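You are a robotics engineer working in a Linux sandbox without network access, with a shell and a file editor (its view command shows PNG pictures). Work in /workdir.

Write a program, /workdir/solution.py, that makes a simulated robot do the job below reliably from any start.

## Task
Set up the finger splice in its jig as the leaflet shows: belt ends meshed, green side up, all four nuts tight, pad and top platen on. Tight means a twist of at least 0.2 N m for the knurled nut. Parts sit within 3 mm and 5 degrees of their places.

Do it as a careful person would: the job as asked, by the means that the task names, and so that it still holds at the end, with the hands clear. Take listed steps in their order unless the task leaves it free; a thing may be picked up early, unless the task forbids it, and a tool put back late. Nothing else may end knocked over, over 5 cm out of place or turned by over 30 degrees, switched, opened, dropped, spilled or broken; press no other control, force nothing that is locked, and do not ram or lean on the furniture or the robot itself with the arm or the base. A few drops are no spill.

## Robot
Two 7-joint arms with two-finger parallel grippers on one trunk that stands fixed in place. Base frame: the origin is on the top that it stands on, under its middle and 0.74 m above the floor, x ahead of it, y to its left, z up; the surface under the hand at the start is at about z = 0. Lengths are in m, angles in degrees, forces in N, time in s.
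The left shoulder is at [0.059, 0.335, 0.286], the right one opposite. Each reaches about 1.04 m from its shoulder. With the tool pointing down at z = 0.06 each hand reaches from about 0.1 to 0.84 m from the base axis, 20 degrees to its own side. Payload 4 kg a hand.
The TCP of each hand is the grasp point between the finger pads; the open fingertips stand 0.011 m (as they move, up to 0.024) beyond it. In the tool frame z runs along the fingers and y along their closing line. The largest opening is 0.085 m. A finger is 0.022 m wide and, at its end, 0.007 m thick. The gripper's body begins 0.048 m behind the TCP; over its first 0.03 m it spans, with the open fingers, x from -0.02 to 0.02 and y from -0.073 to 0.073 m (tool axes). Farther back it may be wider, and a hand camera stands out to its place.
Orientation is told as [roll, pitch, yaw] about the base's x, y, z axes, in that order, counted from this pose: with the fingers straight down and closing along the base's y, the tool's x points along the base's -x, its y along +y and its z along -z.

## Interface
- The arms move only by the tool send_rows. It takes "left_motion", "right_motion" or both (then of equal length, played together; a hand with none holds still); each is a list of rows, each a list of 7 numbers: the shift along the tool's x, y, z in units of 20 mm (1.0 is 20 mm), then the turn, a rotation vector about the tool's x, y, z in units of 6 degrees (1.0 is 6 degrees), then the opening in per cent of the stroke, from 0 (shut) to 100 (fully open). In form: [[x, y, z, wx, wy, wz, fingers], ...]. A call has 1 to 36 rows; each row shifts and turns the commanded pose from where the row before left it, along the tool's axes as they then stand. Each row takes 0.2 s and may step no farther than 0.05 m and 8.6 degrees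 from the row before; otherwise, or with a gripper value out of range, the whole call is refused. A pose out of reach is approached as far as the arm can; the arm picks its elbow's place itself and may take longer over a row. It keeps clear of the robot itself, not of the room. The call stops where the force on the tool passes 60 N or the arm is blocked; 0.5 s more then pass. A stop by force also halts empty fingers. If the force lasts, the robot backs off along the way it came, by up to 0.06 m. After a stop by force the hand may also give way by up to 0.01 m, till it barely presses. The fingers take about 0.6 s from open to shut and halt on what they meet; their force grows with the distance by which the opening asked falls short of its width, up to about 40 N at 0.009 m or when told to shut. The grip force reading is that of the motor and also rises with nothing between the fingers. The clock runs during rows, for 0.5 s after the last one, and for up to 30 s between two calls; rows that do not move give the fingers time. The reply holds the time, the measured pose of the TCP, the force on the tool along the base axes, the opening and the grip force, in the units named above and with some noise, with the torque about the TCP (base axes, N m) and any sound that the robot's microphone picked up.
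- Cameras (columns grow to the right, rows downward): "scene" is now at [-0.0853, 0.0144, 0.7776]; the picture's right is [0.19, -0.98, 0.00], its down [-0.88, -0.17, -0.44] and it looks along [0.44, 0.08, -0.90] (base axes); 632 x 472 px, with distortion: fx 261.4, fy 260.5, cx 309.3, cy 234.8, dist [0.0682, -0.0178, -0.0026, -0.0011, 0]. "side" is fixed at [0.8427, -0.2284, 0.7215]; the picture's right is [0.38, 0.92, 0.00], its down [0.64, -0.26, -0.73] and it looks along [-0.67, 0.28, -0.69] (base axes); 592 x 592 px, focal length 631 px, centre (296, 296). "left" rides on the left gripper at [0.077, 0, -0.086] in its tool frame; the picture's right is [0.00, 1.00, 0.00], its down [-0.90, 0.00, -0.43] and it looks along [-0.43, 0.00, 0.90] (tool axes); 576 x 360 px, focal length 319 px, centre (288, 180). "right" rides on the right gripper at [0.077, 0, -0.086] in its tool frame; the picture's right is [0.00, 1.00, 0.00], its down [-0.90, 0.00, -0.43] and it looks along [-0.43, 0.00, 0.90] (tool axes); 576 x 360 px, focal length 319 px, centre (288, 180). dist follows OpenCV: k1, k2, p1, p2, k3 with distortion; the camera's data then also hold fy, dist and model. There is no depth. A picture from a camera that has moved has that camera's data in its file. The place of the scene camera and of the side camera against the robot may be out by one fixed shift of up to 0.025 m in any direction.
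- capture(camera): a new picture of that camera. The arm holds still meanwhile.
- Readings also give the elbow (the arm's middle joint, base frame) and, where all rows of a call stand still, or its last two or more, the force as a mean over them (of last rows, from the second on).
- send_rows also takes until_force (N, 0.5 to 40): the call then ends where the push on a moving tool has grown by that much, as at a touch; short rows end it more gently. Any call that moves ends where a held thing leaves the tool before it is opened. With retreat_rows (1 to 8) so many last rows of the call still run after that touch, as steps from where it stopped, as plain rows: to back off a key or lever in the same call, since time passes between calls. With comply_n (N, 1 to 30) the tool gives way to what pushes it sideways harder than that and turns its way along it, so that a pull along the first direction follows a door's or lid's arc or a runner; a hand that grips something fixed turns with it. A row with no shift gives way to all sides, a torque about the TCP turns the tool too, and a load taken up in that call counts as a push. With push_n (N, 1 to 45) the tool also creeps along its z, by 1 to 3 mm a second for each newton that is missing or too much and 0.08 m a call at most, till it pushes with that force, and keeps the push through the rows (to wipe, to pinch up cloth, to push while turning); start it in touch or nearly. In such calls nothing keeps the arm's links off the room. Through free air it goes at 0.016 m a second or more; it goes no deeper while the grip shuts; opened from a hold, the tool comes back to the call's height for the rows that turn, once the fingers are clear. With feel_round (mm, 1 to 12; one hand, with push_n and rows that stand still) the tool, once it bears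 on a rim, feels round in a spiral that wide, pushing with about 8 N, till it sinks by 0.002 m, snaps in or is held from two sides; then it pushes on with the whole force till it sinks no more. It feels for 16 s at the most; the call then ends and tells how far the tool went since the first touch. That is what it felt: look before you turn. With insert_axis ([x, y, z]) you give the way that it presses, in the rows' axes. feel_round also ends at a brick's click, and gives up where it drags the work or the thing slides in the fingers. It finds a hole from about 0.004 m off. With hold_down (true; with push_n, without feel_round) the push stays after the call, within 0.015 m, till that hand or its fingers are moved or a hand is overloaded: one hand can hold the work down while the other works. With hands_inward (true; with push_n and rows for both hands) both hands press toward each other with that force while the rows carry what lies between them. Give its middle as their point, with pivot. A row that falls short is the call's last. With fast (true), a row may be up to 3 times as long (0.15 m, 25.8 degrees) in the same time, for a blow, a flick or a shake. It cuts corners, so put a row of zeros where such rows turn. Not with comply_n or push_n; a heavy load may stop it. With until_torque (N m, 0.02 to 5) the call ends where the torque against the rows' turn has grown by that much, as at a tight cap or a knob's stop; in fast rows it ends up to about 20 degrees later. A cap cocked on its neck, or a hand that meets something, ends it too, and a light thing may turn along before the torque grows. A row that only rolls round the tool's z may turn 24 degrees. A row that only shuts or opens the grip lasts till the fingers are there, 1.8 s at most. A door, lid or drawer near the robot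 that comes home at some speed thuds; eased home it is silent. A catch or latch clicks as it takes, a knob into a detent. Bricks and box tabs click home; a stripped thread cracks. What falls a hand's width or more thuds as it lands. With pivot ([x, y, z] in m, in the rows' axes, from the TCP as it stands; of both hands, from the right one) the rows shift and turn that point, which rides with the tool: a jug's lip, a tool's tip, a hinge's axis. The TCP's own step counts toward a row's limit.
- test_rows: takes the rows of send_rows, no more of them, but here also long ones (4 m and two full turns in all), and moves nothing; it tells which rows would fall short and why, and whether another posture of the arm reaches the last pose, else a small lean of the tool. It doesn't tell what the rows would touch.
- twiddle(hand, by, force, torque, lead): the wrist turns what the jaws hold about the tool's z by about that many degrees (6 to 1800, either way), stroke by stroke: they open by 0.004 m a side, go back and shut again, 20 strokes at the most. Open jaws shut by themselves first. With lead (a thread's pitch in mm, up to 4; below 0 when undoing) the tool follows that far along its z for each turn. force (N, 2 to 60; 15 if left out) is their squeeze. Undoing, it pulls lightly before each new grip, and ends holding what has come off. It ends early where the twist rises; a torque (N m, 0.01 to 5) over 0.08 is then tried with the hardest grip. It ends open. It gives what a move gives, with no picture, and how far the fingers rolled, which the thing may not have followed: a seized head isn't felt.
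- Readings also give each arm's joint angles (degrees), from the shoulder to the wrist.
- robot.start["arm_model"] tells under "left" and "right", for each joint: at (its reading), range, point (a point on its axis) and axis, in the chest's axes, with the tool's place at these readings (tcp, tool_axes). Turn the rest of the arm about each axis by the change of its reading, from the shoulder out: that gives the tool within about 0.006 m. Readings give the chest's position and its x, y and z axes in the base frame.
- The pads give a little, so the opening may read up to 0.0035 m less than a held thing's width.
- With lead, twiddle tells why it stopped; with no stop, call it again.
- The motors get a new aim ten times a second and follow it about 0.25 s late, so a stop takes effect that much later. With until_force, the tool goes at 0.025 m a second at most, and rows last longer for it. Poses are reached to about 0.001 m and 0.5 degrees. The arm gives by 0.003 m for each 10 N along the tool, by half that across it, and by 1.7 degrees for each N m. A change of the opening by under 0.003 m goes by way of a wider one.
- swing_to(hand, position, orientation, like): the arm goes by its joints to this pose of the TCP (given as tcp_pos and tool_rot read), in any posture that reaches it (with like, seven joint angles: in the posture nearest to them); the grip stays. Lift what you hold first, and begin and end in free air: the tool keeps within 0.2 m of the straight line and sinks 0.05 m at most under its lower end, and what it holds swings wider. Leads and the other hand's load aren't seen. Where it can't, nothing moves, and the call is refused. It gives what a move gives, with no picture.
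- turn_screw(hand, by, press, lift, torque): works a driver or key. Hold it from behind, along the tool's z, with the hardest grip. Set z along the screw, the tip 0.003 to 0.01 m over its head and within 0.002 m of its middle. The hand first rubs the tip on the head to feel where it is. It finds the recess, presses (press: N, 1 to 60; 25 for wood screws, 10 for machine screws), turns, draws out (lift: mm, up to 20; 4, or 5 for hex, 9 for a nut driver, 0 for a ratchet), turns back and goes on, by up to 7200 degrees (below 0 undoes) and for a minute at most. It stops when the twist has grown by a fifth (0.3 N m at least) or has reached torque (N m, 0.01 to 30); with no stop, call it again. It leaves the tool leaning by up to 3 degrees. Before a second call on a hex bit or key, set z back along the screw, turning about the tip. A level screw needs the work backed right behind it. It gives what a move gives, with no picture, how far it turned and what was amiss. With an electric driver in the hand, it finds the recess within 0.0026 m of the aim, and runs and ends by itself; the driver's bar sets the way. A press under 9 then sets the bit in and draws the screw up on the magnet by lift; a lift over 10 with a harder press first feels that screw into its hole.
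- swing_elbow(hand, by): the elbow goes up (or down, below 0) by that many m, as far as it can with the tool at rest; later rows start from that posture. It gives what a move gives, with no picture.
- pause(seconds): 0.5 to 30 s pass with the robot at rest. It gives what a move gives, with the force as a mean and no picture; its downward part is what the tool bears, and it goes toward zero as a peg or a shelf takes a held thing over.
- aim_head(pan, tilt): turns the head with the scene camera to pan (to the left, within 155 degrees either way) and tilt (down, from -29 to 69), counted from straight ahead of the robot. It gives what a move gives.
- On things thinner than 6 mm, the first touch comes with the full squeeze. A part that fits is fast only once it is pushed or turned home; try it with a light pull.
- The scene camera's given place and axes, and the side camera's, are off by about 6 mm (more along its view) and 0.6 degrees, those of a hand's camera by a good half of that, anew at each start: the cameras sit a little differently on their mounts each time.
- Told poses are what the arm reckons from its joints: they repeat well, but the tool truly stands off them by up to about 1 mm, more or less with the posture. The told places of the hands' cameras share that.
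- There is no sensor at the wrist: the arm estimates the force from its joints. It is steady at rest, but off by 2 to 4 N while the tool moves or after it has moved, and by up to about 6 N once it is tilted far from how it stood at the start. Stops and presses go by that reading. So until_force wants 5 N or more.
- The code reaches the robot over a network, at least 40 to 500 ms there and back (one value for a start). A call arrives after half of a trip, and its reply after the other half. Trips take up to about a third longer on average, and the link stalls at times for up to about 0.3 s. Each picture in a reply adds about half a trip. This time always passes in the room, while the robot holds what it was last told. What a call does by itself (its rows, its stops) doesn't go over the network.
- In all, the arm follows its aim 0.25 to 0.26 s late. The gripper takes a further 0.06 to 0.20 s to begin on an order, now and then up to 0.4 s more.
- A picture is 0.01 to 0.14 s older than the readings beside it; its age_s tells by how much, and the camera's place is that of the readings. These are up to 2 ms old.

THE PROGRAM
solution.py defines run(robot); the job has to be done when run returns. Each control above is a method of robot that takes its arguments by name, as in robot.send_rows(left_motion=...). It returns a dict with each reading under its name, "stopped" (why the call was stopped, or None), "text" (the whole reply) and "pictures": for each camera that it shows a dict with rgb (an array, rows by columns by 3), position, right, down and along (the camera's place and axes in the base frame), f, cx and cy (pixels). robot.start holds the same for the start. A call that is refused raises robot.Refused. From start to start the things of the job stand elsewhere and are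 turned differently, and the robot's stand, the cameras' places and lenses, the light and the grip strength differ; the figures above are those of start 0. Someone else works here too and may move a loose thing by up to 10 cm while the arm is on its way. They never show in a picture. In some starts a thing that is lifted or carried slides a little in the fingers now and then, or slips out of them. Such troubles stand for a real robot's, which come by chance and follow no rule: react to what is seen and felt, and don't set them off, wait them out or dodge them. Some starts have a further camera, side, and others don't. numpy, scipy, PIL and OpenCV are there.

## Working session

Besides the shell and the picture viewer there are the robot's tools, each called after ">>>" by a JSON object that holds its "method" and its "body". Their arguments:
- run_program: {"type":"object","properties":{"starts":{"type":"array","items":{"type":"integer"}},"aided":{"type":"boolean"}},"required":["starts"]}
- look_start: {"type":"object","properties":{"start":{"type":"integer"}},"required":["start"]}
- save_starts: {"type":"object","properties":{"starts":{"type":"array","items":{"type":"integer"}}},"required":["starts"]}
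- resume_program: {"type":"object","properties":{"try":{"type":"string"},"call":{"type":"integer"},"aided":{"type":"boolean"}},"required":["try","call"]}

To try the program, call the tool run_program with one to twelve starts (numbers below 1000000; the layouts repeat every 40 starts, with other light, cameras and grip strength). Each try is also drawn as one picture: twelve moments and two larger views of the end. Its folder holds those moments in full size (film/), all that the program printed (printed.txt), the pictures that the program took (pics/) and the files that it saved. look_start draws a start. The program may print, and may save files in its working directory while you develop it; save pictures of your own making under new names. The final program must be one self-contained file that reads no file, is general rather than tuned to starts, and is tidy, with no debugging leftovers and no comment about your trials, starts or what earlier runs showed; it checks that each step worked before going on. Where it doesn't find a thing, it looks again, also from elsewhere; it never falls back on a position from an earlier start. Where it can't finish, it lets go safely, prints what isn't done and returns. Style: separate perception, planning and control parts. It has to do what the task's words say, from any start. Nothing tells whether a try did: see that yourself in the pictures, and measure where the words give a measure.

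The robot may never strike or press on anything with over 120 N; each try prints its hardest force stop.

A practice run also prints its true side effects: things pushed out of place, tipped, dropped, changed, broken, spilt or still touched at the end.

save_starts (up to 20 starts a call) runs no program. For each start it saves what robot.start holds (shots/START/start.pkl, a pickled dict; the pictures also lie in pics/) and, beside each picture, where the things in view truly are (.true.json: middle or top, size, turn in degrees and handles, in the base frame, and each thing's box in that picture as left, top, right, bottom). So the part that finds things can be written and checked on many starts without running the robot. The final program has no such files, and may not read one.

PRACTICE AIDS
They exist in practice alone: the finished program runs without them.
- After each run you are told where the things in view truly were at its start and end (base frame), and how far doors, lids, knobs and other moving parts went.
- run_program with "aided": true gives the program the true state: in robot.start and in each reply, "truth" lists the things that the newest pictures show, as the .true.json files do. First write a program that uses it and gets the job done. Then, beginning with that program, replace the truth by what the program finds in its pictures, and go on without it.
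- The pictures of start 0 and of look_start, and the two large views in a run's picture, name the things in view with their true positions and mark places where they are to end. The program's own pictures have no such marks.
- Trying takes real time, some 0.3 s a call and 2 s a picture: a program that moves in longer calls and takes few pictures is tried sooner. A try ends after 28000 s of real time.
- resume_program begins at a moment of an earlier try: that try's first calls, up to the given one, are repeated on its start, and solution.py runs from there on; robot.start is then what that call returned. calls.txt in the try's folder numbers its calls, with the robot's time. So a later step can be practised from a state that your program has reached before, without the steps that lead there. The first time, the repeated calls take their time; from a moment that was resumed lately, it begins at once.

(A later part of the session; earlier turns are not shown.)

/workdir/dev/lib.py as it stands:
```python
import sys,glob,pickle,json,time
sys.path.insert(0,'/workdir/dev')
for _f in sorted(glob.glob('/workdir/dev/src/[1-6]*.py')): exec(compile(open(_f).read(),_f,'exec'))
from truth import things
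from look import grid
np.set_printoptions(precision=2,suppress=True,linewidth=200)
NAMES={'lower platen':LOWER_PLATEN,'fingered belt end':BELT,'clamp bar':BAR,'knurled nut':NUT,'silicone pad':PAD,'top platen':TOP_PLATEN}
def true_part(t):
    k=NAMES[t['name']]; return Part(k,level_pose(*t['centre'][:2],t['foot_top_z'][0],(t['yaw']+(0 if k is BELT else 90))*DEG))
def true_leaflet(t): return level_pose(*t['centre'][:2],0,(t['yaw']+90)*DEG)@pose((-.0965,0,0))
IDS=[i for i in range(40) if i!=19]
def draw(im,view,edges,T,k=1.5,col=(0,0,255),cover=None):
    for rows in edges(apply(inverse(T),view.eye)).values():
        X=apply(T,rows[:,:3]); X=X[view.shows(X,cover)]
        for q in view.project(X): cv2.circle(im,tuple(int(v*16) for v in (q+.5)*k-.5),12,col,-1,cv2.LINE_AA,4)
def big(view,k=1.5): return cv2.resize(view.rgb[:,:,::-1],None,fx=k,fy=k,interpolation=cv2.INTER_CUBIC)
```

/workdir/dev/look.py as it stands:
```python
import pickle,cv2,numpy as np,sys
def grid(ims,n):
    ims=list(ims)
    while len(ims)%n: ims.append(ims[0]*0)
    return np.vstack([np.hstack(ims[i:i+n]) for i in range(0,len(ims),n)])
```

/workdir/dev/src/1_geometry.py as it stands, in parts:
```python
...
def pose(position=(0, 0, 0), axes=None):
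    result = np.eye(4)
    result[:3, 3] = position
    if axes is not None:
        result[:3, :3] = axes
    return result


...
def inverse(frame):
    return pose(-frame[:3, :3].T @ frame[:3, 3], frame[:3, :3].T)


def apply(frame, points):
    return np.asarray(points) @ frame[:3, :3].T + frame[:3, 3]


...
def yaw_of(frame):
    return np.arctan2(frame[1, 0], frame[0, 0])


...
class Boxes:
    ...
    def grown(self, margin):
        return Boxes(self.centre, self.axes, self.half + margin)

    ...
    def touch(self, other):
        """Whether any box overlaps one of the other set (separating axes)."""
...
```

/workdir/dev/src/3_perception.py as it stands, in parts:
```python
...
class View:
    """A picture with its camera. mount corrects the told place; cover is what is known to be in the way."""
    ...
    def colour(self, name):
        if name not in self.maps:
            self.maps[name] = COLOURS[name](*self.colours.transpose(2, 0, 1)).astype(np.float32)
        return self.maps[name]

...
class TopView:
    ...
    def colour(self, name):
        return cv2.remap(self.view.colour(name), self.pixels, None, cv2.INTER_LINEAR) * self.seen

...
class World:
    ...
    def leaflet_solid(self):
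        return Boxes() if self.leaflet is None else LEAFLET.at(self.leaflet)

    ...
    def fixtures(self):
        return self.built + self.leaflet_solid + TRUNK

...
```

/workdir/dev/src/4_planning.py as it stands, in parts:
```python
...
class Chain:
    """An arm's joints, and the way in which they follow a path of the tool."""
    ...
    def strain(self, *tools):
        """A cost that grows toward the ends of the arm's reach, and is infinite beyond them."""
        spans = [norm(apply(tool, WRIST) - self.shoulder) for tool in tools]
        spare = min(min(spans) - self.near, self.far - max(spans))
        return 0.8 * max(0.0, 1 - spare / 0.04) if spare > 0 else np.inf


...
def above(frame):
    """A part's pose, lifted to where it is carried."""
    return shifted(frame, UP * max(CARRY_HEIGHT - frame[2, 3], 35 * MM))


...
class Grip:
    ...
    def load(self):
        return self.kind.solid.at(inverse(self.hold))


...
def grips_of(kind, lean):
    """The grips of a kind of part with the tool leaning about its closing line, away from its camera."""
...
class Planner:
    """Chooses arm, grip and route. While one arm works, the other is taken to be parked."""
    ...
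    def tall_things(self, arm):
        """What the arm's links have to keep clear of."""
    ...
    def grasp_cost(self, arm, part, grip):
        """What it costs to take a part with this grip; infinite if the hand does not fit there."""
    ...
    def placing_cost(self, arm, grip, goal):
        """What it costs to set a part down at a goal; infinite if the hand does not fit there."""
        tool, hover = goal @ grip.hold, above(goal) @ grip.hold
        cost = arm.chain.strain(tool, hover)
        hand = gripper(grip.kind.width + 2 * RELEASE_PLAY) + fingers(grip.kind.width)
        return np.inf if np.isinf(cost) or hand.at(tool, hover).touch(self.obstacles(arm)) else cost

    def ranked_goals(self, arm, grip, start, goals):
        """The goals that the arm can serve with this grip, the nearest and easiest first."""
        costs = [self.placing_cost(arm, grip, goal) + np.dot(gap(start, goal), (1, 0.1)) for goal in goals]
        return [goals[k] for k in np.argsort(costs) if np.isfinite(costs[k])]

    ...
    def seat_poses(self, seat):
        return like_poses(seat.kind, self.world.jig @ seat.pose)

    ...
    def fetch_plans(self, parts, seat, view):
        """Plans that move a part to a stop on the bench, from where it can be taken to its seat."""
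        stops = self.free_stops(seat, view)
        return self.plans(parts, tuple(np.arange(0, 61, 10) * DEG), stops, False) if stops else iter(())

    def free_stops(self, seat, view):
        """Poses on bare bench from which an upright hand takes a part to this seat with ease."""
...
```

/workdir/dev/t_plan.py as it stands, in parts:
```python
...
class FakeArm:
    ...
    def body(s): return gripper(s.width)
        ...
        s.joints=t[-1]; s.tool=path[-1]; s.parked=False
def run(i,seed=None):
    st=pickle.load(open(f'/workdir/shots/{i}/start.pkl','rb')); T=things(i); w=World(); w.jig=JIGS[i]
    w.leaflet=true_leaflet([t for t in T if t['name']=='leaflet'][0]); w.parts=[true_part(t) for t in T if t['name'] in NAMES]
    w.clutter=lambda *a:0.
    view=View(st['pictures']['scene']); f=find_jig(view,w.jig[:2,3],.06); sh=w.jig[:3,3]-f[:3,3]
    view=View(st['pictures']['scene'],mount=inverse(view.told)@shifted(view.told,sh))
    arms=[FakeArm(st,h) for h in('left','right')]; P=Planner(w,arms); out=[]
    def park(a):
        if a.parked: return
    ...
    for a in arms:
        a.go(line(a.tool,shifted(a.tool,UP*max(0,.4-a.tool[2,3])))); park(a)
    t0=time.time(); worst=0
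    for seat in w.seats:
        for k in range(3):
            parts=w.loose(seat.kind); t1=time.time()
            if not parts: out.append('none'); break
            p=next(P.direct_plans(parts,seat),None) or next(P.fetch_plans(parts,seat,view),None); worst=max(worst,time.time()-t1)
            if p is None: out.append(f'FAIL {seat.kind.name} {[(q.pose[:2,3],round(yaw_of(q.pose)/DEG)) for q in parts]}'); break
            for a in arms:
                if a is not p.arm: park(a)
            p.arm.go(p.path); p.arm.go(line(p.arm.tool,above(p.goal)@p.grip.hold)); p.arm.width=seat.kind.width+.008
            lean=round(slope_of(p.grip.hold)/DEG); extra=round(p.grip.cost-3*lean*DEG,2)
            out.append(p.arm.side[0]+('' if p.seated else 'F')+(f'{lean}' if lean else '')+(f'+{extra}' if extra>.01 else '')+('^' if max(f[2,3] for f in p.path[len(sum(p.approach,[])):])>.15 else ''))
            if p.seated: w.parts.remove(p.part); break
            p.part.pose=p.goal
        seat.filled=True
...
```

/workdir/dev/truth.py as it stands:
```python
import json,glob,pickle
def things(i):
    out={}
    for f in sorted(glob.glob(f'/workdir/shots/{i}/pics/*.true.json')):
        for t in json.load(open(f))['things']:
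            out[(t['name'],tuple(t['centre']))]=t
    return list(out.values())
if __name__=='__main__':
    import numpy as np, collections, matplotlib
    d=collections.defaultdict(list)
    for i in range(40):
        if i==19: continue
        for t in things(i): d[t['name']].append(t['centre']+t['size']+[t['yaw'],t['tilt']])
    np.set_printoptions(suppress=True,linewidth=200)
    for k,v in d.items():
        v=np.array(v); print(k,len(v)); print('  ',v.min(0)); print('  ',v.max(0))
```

View /workdir/shots/3/pics/000_scene.png

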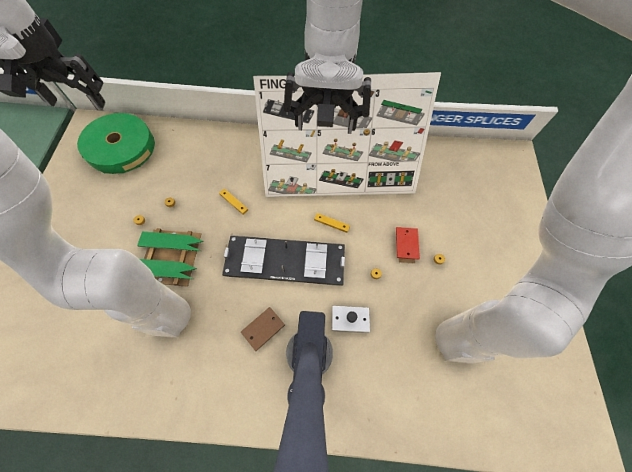

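```bash
cd /workdir/dev; python3 - <<'E'
s=open('t_plan.py').read()
s=s.replace("if p is None: out.append(f'FAIL","if p is None and VERB: why(P,parts,seat,view)\n            if p is None: out.append(f'FAIL")
s=s.replace("def run(i,seed=None):","""import os
VERB=os.environ.get('V')
def why(P,parts,seat,view):
    stops=P.free_stops(seat,view); print('  WHY',seat.kind.name,'seat',(P.world.jig@seat.pose)[:2,3],'stops',len(stops),np.unique(np.round([s[:2,3] for s in stops],2),axis=0).tolist())
    for arm in P.arms:
        print('   ',arm.side,'seat cost',min(P.placing_cost(arm,g,q) for g in grips_of(seat.kind,0.)[:4] for q in P.seat_poses(seat)),(arm.joints/DEG).round())
        for part in parts:
            print('      ',part.pose[:2,3],[(l,sum(np.isfinite(arm.chain.strain(part.pose@g.hold,above(part.pose)@g.hold)) for g in grips_of(part.kind,l*DEG)).item(),sum(np.isfinite(P.grasp_cost(arm,part,g)) for g in grips_of(part.kind,l*DEG)).item()) for l in range(0,61,10)])
def run(i,seed=None):""")
open('t_plan.py','w').write(s)
E
V=1 OMP_NUM_THREADS=1 python3 t_plan.py 3 6 16 20 22 24 28 33 37 | cut -c1-260
```

```text
  WHY lower platen seat [0.22 0.08] stops 0 []
    left seat cost 0.0 [-41.   5.  33.  85.  -3.  91.   4.]
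       [0.05 0.11] [(0, 0, 0), (10, 8, 0), (20, 10, 0), (30, 10, 0), (40, 10, 0), (50, 10, 0), (60, 10, 0)]
    right seat cost 0.0 [-9.  8. 72. 86. -8. 92. 11.]
       [0.05 0.11] [(0, 20, 4), (10, 20, 0), (20, 20, 2), (30, 20, 6), (40, 20, 8), (50, 20, 9), (60, 20, 9)]
  WHY belt end seat [0.22 0.02] stops 0 []
    left seat cost 0.0 [-41.   5.  33.  85.  -3.  91.   4.]
       [0.17 0.37] [(0, 0, 0), (10, 0, 0), (20, 0, 0), (30, 2, 2), (40, 4, 2), (50, 10, 2), (60, 10, 3)]
    right seat cost 0.0 [ 50.  42. -33.  97.  28.  50.  -6.]
       [0.17 0.37] [(0, 8, 0), (10, 6, 0), (20, 6, 0), (30, 6, 0), (40, 6, 0), (50, 6, 0), (60, 6, 0)]
  WHY nut seat [0.18 0.16] stops 0 []
    left seat cost inf [-41.   5.  33.  85.  -3.  91.   4.]
       [0.36 0.41] [(0, 48, 48), (10, 48, 48), (20, 36, 36), (30, 34, 34), (40, 34, 34), (50, 34, 28), (60, 36, 30)]
       [0.3  0.47] [(0, 48, 48), (10, 36, 36), (20, 32, 32), (30, 32, 32), (40, 32, 32), (50, 32, 32), (60, 34, 34)]
       [ 0.2  -0.15] [(0, 48, 48), (10, 48, 48), (20, 48, 40), (30, 48, 36), (40, 48, 32), (50, 40, 26), (60, 32, 10)]
       [ 0.25 -0.31] [(0, 48, 48), (10, 42, 34), (20, 30, 20), (30, 28, 18), (40, 26, 18), (50, 26, 16), (60, 24, 12)]
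    right seat cost 0.0 [ 57.  27. -11. 118.   9.  36. -74.]
       [0.36 0.41] [(0, 0, 0), (10, 0, 0), (20, 12, 12), (30, 16, 14), (40, 18, 12), (50, 18, 8), (60, 18, 8)]
       [0.3  0.47] [(0, 0, 0), (10, 0, 0), (20, 0, 0), (30, 12, 8), (40, 14, 8), (50, 16, 10), (60, 16, 10)]
       [ 0.2  -0.15] [(0, 0, 0), (10, 22, 22), (20, 26, 26), (30, 28, 24), (40, 30, 24), (50, 32, 26), (60, 32, 16)]
       [ 0.25 -0.31] [(0, 0, 0), (10, 8, 8), (20, 20, 20), (30, 24, 24), (40, 28, 28), (50, 30, 28), (60, 32, 24)]
3 FAIL lower platen [(array([0.05, 0.11]), 137)] r FAIL belt end [(array([0.17, 0.37]), -90)] r r FAIL nut [(array([0.36, 0.41]), -144), (array([0.3 , 0.47]), -53), (array([ 0.2 , -0.15]), 116), (array([ 0.25, -0.31]), 0)] l l l l l | 20s worst 4.5 [array([-36
  WHY clamp bar seat [ 0.32 -0.1 ] stops 0 []
    left seat cost 0.0 [ 26.  30. -37. 123.  47.  37. -98.]
       [0.16 0.28] [(0, 0, 0), (10, 0, 0), (20, 0, 0), (30, 4, 4), (40, 14, 8), (50, 16, 12), (60, 22, 13)]
    right seat cost 0.0 [ 52.  -7. 117.  86.   6.  91.  -5.]
       [0.16 0.28] [(0, 28, 0), (10, 28, 0), (20, 24, 0), (30, 16, 0), (40, 14, 0), (50, 14, 0), (60, 14, 0)]
6 l+0.75 l l20 l10 FAIL clamp bar [(array([0.16, 0.28]), 38)] l l l l r^ r+0.5 | 12s worst 4.0 [array([-100.,  -34.,    4.]), array([ -2.,  87., -14.])]
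  WHY clamp bar seat [0.32 0.21] stops 0 []
    left seat cost 0.0 [ 16.  44. -56. 109.  47.  52.  -4.]
       [ 0.13 -0.24] [(0, 28, 0), (10, 28, 0), (20, 28, 0), (30, 26, 0), (40, 16, 0), (50, 14, 0), (60, 14, 0)]
    right seat cost 0.0 [-47.   5.  26.  85.  -2.  91.   3.]
       [ 0.13 -0.24] [(0, 0, 0), (10, 0, 0), (20, 0, 0), (30, 0, 0), (40, 10, 0), (50, 26, 4), (60, 28, 7)]
  WHY clamp bar seat [0.32 0.05] stops 0 []
    left seat cost 0.0 [ 16.  44. -56. 109.  47.  52.  -4.]
       [ 0.13 -0.24] [(0, 28, 0), (10, 28, 0), (20, 28, 0), (30, 26, 0), (40, 16, 0), (50, 14, 0), (60, 14, 0)]
    right seat cost 0.0 [-47.   5.  26.  85.  -2.  91.   3.]
       [ 0.13 -0.24] [(0, 0, 0), (10, 0, 0), (20, 0, 0), (30, 0, 0), (40, 10, 0), (50, 26, 4), (60, 28, 7)]
16 r l l+0.5 FAIL clamp bar [(array([ 0.13, -0.24]), 137)] FAIL clamp bar [(array([ 0.13, -0.24]), 137)] l l l r r r | 16s worst 3.7 [array([-93., -26.,   3.]), array([-27.,  49.,  -4.])]
  WHY nut seat [ 0.25 -0.15] stops 0 []
    left seat cost 0.0 [  59.   41.  -27.   93.   23.   51. -154.]
       [0.29 0.39] [(0, 0, 0), (10, 24, 24), (20, 26, 26), (30, 28, 28), (40, 30, 30), (50, 32, 32), (60, 34, 32)]
    right seat cost 0.18541184847300035 [-45.   5.  28.  85.  -2.  91.   3.]
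       [0.29 0.39] [(0, 0, 0), (10, 12, 12), (20, 18, 14), (30, 20, 12), (40, 20, 12), (50, 20, 14), (60, 20, 12)]
20 r r r r r10 r r l FAIL nut [(array([0.29, 0.39]), 33)] r10 l | 4s worst 0.7 [array([-42.,  32.,  -2.]), array([-64.,   7.,  -1.])]
  WHY nut seat [ 0.35 -0.05] stops 0 []
    left seat cost 0.0 [-113.    9.  -51.   83.    7.   91.   -7.]
       [ 0.13 -0.24] [(0, 48, 0), (10, 48, 0), (20, 48, 0), (30, 40, 0), (40, 34, 14), (50, 32, 16), (60, 30, 14)]
    right seat cost 0.0 [  5.  56. -80. 118.  63.  67. 125.]
       [ 0.13 -0.24] [(0, 0, 0), (10, 0, 0), (20, 0, 0), (30, 12, 0), (40, 22, 14), (50, 28, 16), (60, 32, 18)]
22 l l r r r r r r FAIL nut [(array([ 0.13, -0.24]), 146)] r r+0.25 | 4s worst 0.8 [array([-113.,  -51.,    7.]), array([-90., -23.,   2.])]
  WHY nut seat [ 0.35 -0.15] stops 0 []
    left seat cost 0.0 [  51.   44.  -25.   86.   21.   55. -142.]
       [0.09 0.05] [(0, 48, 0), (10, 38, 0), (20, 34, 0), (30, 32, 0), (40, 34, 8), (50, 34, 10), (60, 34, 10)]
    right seat cost 0.0 [-45.   5.  28.  85.  -2.  91.   3.]
       [0.09 0.05] [(0, 48, 0), (10, 48, 0), (20, 48, 0), (30, 40, 0), (40, 38, 11), (50, 36, 14), (60, 36, 14)]
24 l+0.5 l l l r r r l FAIL nut [(array([0.09, 0.05]), -25)] r r | 4s worst 0.8 [array([-80., -11.,   1.]), array([-31.,  44.,  -3.])]
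  WHY clamp bar seat [0.32 0.05] stops 0 []
    left seat cost 0.0 [-10.  26. -45. 132.  34.  34. -61.]
       [ 0.15 -0.29] [(0, 28, 0), (10, 28, 0), (20, 18, 0), (30, 14, 0), (40, 14, 2), (50, 14, 6), (60, 14, 8)]
    right seat cost 0.0 [-49.   5.  24.  85.  -2.  91.   3.]
       [ 0.15 -0.29] [(0, 0, 0), (10, 0, 0), (20, 0, 0), (30, 4, 0), (40, 12, 2), (50, 14, 6), (60, 20, 8)]
  WHY nut seat [0.35 0.05] stops 0 []
    left seat cost 0.0 [ 20.  32. -43. 120.  34.  41. -85.]
       [0.13 0.24] [(0, 0, 0), (10, 0, 0), (20, 0, 0), (30, 14, 0), (40, 22, 12), (50, 28, 14), (60, 32, 14)]
    right seat cost 0.0 [-49.   5.  24.  85.  -2.  91.   3.]
       [0.13 0.24] [(0, 48, 0), (10, 48, 0), (20, 48, 0), (30, 42, 0), (40, 34, 12), (50, 32, 14), (60, 30, 12)]
28 l l l+0.5 l FAIL clamp bar [(array([ 0.15, -0.29]), 81)] l l l FAIL nut [(array([0.13, 0.24]), 169)] l r | 12s worst 3.6 [array([-96., -29.,   3.]), array([-59.,  13.,  -1.])]
  WHY belt end seat [0.52 0.03] stops 0 []
    left seat cost 0.0 [ 63.  53.  53.  87. -47.  43.   0.]
       [0.87 0.01] [(0, 0, 0), (10, 0, 0), (20, 0, 0), (30, 4, 4), (40, 4, 4), (50, 6, 6), (60, 6, 6)]
    right seat cost 0.0 [-17.   6.  61.  86.  -5.  91.   8.]
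       [0.87 0.01] [(0, 0, 0), (10, 0, 0), (20, 0, 0), (30, 4, 4), (40, 4, 4), (50, 6, 6), (60, 6, 6)]
  WHY nut seat [ 0.5 -0. ] stops 0 []
    left seat cost 0.0 [ -2.  14.  88.  86. -14.  93.  19.]
       [ 0.75 -0.11] [(0, 0, 0), (10, 0, 0), (20, 6, 6), (30, 14, 14), (40, 14, 14), (50, 16, 14), (60, 16, 6)]
    right seat cost 0.0 [  26.   54.  -33.   69.   29.   65. -120.]
       [ 0.75 -0.11] [(0, 0, 0), (10, 20, 20), (20, 24, 24), (30, 24, 24), (40, 20, 14), (50, 20, 10), (60, 20, 4)]
33 l l20+0.25 FAIL belt end [(array([0.87, 0.01]), -180)] l10 l10 l l r FAIL nut [(array([ 0.75, -0.11]), 70)] r r | 13s worst 3.4 [array([ -2.,  88., -14.]), array([-7., 76., -9.])]
  WHY belt end seat [0.52 0.03] stops 0 []
    left seat cost 0.0 [ 14.  50. -36.  84.  56.  48. -73.]
       [0.87 0.01] [(0, 0, 0), (10, 0, 0), (20, 0, 0), (30, 4, 4), (40, 4, 4), (50, 6, 6), (60, 6, 6)]
    right seat cost 0.0 [-50.   5.  22.  85.  -2.  91.   2.]
       [0.87 0.01] [(0, 0, 0), (10, 0, 0), (20, 0, 0), (30, 4, 4), (40, 4, 4), (50, 6, 6), (60, 6, 6)]
  WHY nut seat [ 0.5 -0. ] stops 0 []
    left seat cost 0.0 [-106.    8.  -42.   83.    5.   91.   -5.]
       [1.01 0.12] [(0, 0, 0), (10, 0, 0), (20, 0, 0), (30, 0, 0), (40, 0, 0), (50, 0, 0), (60, 6, 6)]
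    right seat cost 0.0 [  26.   54.  -33.   68.   29.   66. -120.]
       [1.01 0.12] [(0, 0, 0), (10, 0, 0), (20, 0, 0), (30, 0, 0), (40, 0, 0), (50, 0, 0), (60, 0, 0)]
37 l l20+0.25 FAIL belt end [(array([0.87, 0.01]), 180)] l l l l r FAIL nut [(array([1.01, 0.12]), -23)] r r | 11s worst 3.6 [array([-106.,  -42.,    5.]), array([-10.,  71.,  -7.])]
```

```bash
cd /workdir/dev; python3 - <<'E'
from lib import *
ims=[]
for i in (3,20,24,37):
    st=pickle.load(open(f'/workdir/shots/{i}/start.pkl','rb')); v=View(st['pictures']['scene']); print(v.tint)
    ims+= [v.rgb[:,:,::-1], np.dstack([(v.colour('bench')*255).astype(np.uint8)]*3)]
cv2.imwrite('a.png',cv2.resize(grid(ims,4),None,fx=.7,fy=.7,interpolation=cv2.INTER_AREA))
E
```

```text
[ 0.09 -0.17]
[ 0.12 -0.24]
[ 0.12 -0.2 ]
[ 0.13 -0.18]
```

View /workdir/dev/a.png

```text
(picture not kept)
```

```bash
cd /workdir/dev; sed -i 's/return self.built + self.leaflet_solid + TRUNK/return self.built + self.leaflet_solid/' src/3_perception.py
(V=1 OMP_NUM_THREADS=1 python3 t_plan.py $(seq 0 18) > p1.txt 2>&1 &); V=1 OMP_NUM_THREADS=1 timeout 550 python3 t_plan.py $(seq 20 39) > p2.txt 2>&1; sleep 5; cat p1.txt p2.txt | sed 's/array//g' | cut -c1-250
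```

```text
0 l l r l l l l l l r r | 4s worst 0.7 [([-18.,  59.,  -5.]), ([-57.,  15.,  -1.])]
1 l20+0.75 l l^ l r r r r l r r | 4s worst 0.9 [([-17.,  61.,  -5.]), ([-64.,   6.,  -1.])]
2 l l r r20 l20+1.25^ l l l r r r | 4s worst 1.0 [([-59.,  13.,  -1.]), ([-104.,  -39.,    5.])]
  WHY lower platen seat [0.22 0.08] stops 18 [[-0.1, 0.13], [-0.03, -0.11], [-0.02, 0.21], [0.09, -0.2], [0.34, 0.08], [0.5, 0.28]]
    left seat cost 0.0 [-41.   5.  33.  85.  -3.  91.   4.]
       [0.05 0.11] [(0, 0, 0), (10, 8, 0), (20, 10, 0), (30, 10, 0), (40, 10, 0), (50, 10, 0), (60, 10, 0)]
    right seat cost 0.0 [-9.  8. 72. 86. -8. 92. 11.]
       [0.05 0.11] [(0, 20, 4), (10, 20, 0), (20, 20, 2), (30, 20, 6), (40, 20, 8), (50, 20, 9), (60, 20, 9)]
  WHY belt end seat [0.22 0.02] stops 17 [[-0.1, 0.29], [-0.07, -0.23], [-0.07, -0.11], [-0.02, 0.21], [0.05, -0.2], [0.5, 0.32]]
    left seat cost 0.0 [-41.   5.  33.  85.  -3.  91.   4.]
       [0.17 0.37] [(0, 0, 0), (10, 0, 0), (20, 0, 0), (30, 2, 2), (40, 4, 2), (50, 10, 2), (60, 10, 3)]
    right seat cost 0.0 [ 50.  42. -33.  97.  28.  50.  -6.]
       [0.17 0.37] [(0, 8, 0), (10, 6, 0), (20, 6, 0), (30, 6, 0), (40, 6, 0), (50, 6, 0), (60, 6, 0)]
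3 FAIL lower platen [(([0.05, 0.11]), 137)] r FAIL belt end [(([0.17, 0.37]), -90)] r r lF r l l l l l | 34s worst 13.0 [([-16.,  63.,  -6.]), ([-129.,  -82.,   19.])]
4 r l^ l10+0.5^ l r r r l l l l | 6s worst 2.5 [([-75.,  -5.,   0.]), ([-57.,  15.,  -1.])]
  stuck [ 66.  22.  11. 127.  -8.  32. -63.]
5 r r r r l l l r rF20 r r r20 | 9s worst 2.9 [([-24.,  53.,  -4.]), ([-10.,  71.,  -7.])]
6 l+0.75 l l20 l10 lF40 l20 l l l l r^ r+0.5 | 9s worst 2.1 [([-99., -33.,   4.]), ([ -2.,  87., -14.])]
7 l l r r r r r r l l l | 3s worst 0.8 [([-22.,  55.,  -5.]), ([-89., -22.,   2.])]
8 r l l+0.5 l l l l l lF20 l l l | 5s worst 1.3 [([-119.,  -60.,    9.]), ([-64.,   7.,  -1.])]
9 r r r r r r r l lF40 r r r | 5s worst 1.5 [([-16.,  63.,  -6.]), ([-90., -22.,   2.])]
10 l l l+0.5 l l10 l l l l l l | 2s worst 0.4 [([-61.,  11.,  -1.]), ([-29.,  46.,  -4.])]
11 r r r r r r r rF10 r rF30 l^ r l | 13s worst 3.4 [([-123.,  -66.,   11.]), ([-58.,  14.,  -1.])]
12 r r r r l20 l l l r r r | 2s worst 0.4 [([-46.,  28.,  -2.]), ([-62.,   9.,  -1.])]
13 l l r r r r r r l r r20+0.75 | 3s worst 0.5 [([-17.,  61.,  -6.]), ([-115.,  -54.,    8.])]
14 l10 r20 l+0.5 l10 l r r rF40 r none r r NOPARK | 5s worst 2.9 [([-129.,  -93.,   27.]), ([ 36., -98.,  85.])]
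15 l+0.5 l r10 r l l l l r^ r r | 6s worst 1.6 [([-88., -20.,   2.]), ([-28.,  47.,  -4.])]
  WHY clamp bar seat [0.32 0.21] stops 16 [[0.12, 0.13], [0.2, 0.05], [0.2, 0.25], [0.27, -0.15], [0.43, -0.07], [0.44, 0.37]]
    left seat cost 0.0 [ 16.  44. -56. 109.  47.  52.  -4.]
       [ 0.13 -0.24] [(0, 28, 0), (10, 28, 0), (20, 28, 0), (30, 26, 0), (40, 16, 0), (50, 14, 0), (60, 14, 0)]
    right seat cost 0.0 [-47.   5.  26.  85.  -2.  91.   3.]
       [ 0.13 -0.24] [(0, 0, 0), (10, 0, 0), (20, 0, 0), (30, 0, 0), (40, 10, 0), (50, 26, 4), (60, 28, 7)]
  WHY clamp bar seat [0.32 0.05] stops 16 [[0.12, 0.13], [0.2, 0.05], [0.2, 0.25], [0.27, -0.15], [0.43, -0.07], [0.44, 0.37]]
    left seat cost 0.0 [ 16.  44. -56. 109.  47.  52.  -4.]
       [ 0.13 -0.24] [(0, 28, 0), (10, 28, 0), (20, 28, 0), (30, 26, 0), (40, 16, 0), (50, 14, 0), (60, 14, 0)]
    right seat cost 0.0 [-47.   5.  26.  85.  -2.  91.   3.]
       [ 0.13 -0.24] [(0, 0, 0), (10, 0, 0), (20, 0, 0), (30, 0, 0), (40, 10, 0), (50, 26, 4), (60, 28, 7)]
16 r l l+0.5 FAIL clamp bar [(([ 0.13, -0.24]), 137)] FAIL clamp bar [(([ 0.13, -0.24]), 137)] l l l r r r | 11s worst 4.2 [([-93., -26.,   3.]), ([-27.,  49.,  -4.])]
17 r r rF10 r l lF40+0.25 l l lF20 l lF20 l lF40 r r10 r | 22s worst 6.3 [([-118.,  -58.,    9.]), ([-126.,  -72.,   14.])]
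18 l l r r r r r l rF10 r r r | 4s worst 1.1 [([-83., -14.,   1.]), ([-48.,  25.,  -2.])]
20 r r r r r10 r r l lF10 l r10 l | 4s worst 1.3 [([-69.,   1.,  -0.]), ([-64.,   7.,  -1.])]
21 l l r10 r l+1.0 l l l l l l | 4s worst 1.1 [([-69.,   2.,  -0.]), ([-117.,  -57.,    8.])]
22 l l r r r r r r rF40 l l l+0.25 | 5s worst 1.2 [([-88., -20.,   2.]), ([-88., -20.,   2.])]
23 l r r r r10 r r l rF10 r r10 r | 4s worst 1.4 [([-66.,   4.,  -0.]), ([-99., -34.,   4.])]
24 l+0.5 l l l r r r l lF40 l r r | 8s worst 1.7 [([-128.,  -77.,   17.]), ([-31.,  44.,  -3.])]
25 r r r r r r r r r r r10 | 3s worst 0.4 [([-12.,  68.,  -7.]), ([-63.,   8.,  -1.])]
26 l l l10+0.5 l l10 l l l l l r | 5s worst 1.0 [([-99., -33.,   4.]), ([-41.,  32.,  -2.])]
27 l l r r r r l l lF20 l l l | 4s worst 1.2 [([-64.,   7.,  -1.]), ([-45.,  29.,  -2.])]
28 l l l+0.5 l lF50+0.25^ NOPARK r NOPARK r l l NOPARK rF40 NOPARK r NOPARK r NOPARK r NOPARK | 18s worst 6.6 [([ 61.,  14., 170.]), ([-60.,  12.,  -1.])]
29 r^ r r^ r r r r r l l l10+1.0 | 5s worst 0.8 [([-68.,   3.,  -0.]), ([-6., 77., -9.])]
30 r r r r l l l l l r r20 | 3s worst 0.6 [([-57.,  14.,  -1.]), ([-43.,  31.,  -2.])]
31 l l r r l l l r rF30 l l l+0.6 | 5s worst 1.2 [([-55.,  17.,  -1.]), ([-88., -20.,   2.])]
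32 l l l l l20 l l r rF20 r r r | 4s worst 1.7 [([-68.,   2.,  -0.]), ([-88., -20.,   2.])]
33 l l20+0.25 lF30 l l l10 l l r rF10 r r r | 7s worst 2.1 [([-29.,  47.,  -4.]), ([-59.,  12.,  -1.])]
34 r r r r10 l10 lF lF lF l^ l r r r20 | 325s worst 112.3 [([ -7., 109., -31.]), ([-122.,  -64.,   11.])]
35 l l r r l l l l r r r | 3s worst 0.6 [([-59.,  12.,  -1.]), ([-88., -20.,   2.])]
36 r l^ l+0.5 l l r r rF20 r lF10 l l r20+1.0 | 11s worst 3.5 [([-6., 78., -9.]), ([-41.,  33.,  -3.])]
37 l l20+0.25 lF30 l l l l l r lF60^ l l NOPARK r NOPARK | 9s worst 3.0 [([ 37.,  16., 166.]), ([-119., -115.,   45.])]
38 r r r r r r r l lF20 r r r | 6s worst 2.1 [([-96., -29.,   3.]), ([-57.,  14.,  -1.])]
39 l l r r l20+0.5 l l l l l l20 | 5s worst 1.0 [([-57.,  15.,  -1.]), ([-70.,   1.,  -0.])]
```

```bash
cd /workdir/dev; cat > t_why.py <<'E'
import t_plan,lib,collections,sys
from lib import *
C=collections.Counter(); ON=[False]
of=Chain.follow
def follow(s,j,path):
    r=of(s,j,path)
    if r is None and ON[0]:
        for k in range(len(path)):
            t=of(s,j,path[k:k+1])
            if t is None: break
            j=t[-1]
        sp=np.minimum(j-s.limits[:,0],s.limits[:,1]-j); C[(STAGE[0],'limit J%d'%(sp.argmin()+1) if sp.min()<15*DEG else 'jump','left' if s.shoulder[1]>0 else 'right')]+=1
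    return r
Chain.follow=follow
STAGE=['approach']
oc=Planner.carry
def carry(s,arm,j,start,grip,goals):
    STAGE[0]='carry'
    if ON[0]: C[('carry goals',arm.side,len(s.ranked_goals(arm,grip,start@inverse(grip.hold),goals)))]+=1
    r=oc(s,arm,j,start,grip,goals); STAGE[0]='approach'; return r
Planner.carry=carry
ot=Planner.clear_trail
def ct(s,arm,j,path,body):
    if ON[0]:
        b=body.at(*path)
        for n,o in (('trunk',TRUNK.grown(.008)),('leaflet',s.world.leaflet_solid.grown(.008)),('own',arm.chain.column.grown(.01)),('built',s.world.built),('other',s.tall_things(arm))):
            if b.touch(o): C[(STAGE[0],n,arm.side)]+=1; break
        else:
            t=of(arm.chain,j,path)
            if t is not None and ot(s,arm,j,path,body) is None: C[(STAGE[0],'links',arm.side)]+=1
    return ot(s,arm,j,path,body)
Planner.clear_trail=ct
def why(P,parts,seat,view):
    ON[0]=True; C.clear(); next(P.fetch_plans(parts,seat,view),None); ON[0]=False; print('WHY',seat.kind.name,dict(C))
t_plan.why=why; t_plan.VERB=1
for i in map(int,sys.argv[1:]): t_plan.run(i)
E
OMP_NUM_THREADS=1 python3 t_why.py 3 16 | sed 's/array//g' | cut -c1-900; python3 - <<'E'
import pickle,sys
sys.path.insert(0,'/workdir/dev')
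from lib import *
J=pickle.load(open('/workdir/dev/jigs.pkl','rb'))
for i in (34,9,3,17):
    print(i,J[i][:2,3],yaw_of(J[i])/DEG,[(apply(J[i],(.078*s,.035*t,0))[:2].round(3),[round(norm(apply(J[i],(.078*s,.035*t,0))[:2]-(.06,y)),3) for y in (.33,-.33)]) for s in (1,-1) for t in (1,-1)])
worst=[]
for i in IDS:
    for s in (1,-1):
        for t in (1,-1):
            d=[norm(apply(J[i],(.078*s,.035*t,0))[:2]-(.06,y)) for y in (.33,-.33)]
            worst.append((round(max(min(x-.24,.725-x) for x in d),3),i))
print(sorted(worst)[:10])
E
```

```text
WHY lower platen {('approach', 'limit J7', 'right'): 12, ('approach', 'links', 'right'): 18, ('approach', 'trunk', 'right'): 456, ('approach', 'leaflet', 'right'): 109, ('approach', 'other', 'right'): 60, ('approach', 'limit J6', 'right'): 29}
WHY belt end {('approach', 'limit J7', 'left'): 16, ('carry goals', 'left', 6): 8, ('carry', 'limit J7', 'left'): 384, ('carry', 'limit J4', 'left'): 96, ('carry', 'own', 'left'): 260, ('carry', 'trunk', 'left'): 336, ('carry', 'other', 'left'): 12, ('carry goals', 'left', 7): 8, ('carry', 'limit J6', 'left'): 64, ('approach', 'own', 'left'): 18}
3 FAIL lower platen [(([0.05, 0.11]), 137)] r FAIL belt end [(([0.17, 0.37]), -90)] r r lF r l l l l l | 56s worst 14.5 [([-16.,  63.,  -6.]), ([-129.,  -82.,   19.])]
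WHY clamp bar {('approach', 'own', 'right'): 162, ('approach', 'limit J7', 'right'): 34, ('approach', 'limit J4', 'right'): 2}
WHY clamp bar {('approach', 'own', 'right'): 162, ('approach', 'limit J7', 'right'): 34, ('approach', 'limit J4', 'right'): 2}
16 r l l+0.5 FAIL clamp bar [(([ 0.13, -0.24]), 137)] FAIL clamp bar [(([ 0.13, -0.24]), 137)] l l l r r r | 15s worst 2.3 [([-93., -26.,   3.]), ([-27.,  49.,  -4.])]
34 [ 0.32 -0.12] 90.0 [(array([ 0.28, -0.04]), [np.float64(0.436), np.float64(0.363)]), (array([ 0.35, -0.04]), [np.float64(0.475), np.float64(0.41)]), (array([ 0.28, -0.2 ]), [np.float64(0.575), np.float64(0.258)]), (array([ 0.35, -0.2 ]), [np.float64(0.606), np.float64(0.321)])]
9 [ 0.32 -0.27] 90.0 [(array([ 0.28, -0.19]), [np.float64(0.567), np.float64(0.261)]), (array([ 0.35, -0.19]), [np.float64(0.598), np.float64(0.322)]), (array([ 0.28, -0.35]), [np.float64(0.713), np.float64(0.222)]), (array([ 0.35, -0.35]), [np.float64(0.738), np.float64(0.292)])]
3 [0.22 0.08] 89.0 [(array([0.18, 0.16]), [np.float64(0.21), np.float64(0.505)]), (array([0.25, 0.16]), [np.float64(0.258), np.float64(0.525)]), (array([0.18, 0.  ]), [np.float64(0.347), np.float64(0.355)]), (array([0.25, 0.  ]), [np.float64(0.378), np.float64(0.383)])]
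17 [ 0.22 -0.02] 90.0 [(array([0.18, 0.06]), [np.float64(0.299), np.float64(0.407)]), (array([0.25, 0.06]), [np.float64(0.334), np.float64(0.434)]), (array([ 0.18, -0.1 ]), [np.float64(0.446), np.float64(0.263)]), (array([ 0.25, -0.1 ]), [np.float64(0.47), np.float64(0.302)])]
[(np.float64(0.012), 9), (np.float64(0.042), 33), (np.float64(0.042), 37), (np.float64(0.052), 9), (np.float64(0.069), 37), (np.float64(0.074), 33), (np.float64(0.087), 14), (np.float64(0.11), 14), (np.float64(0.111), 8), (np.float64(0.111), 10)]
```

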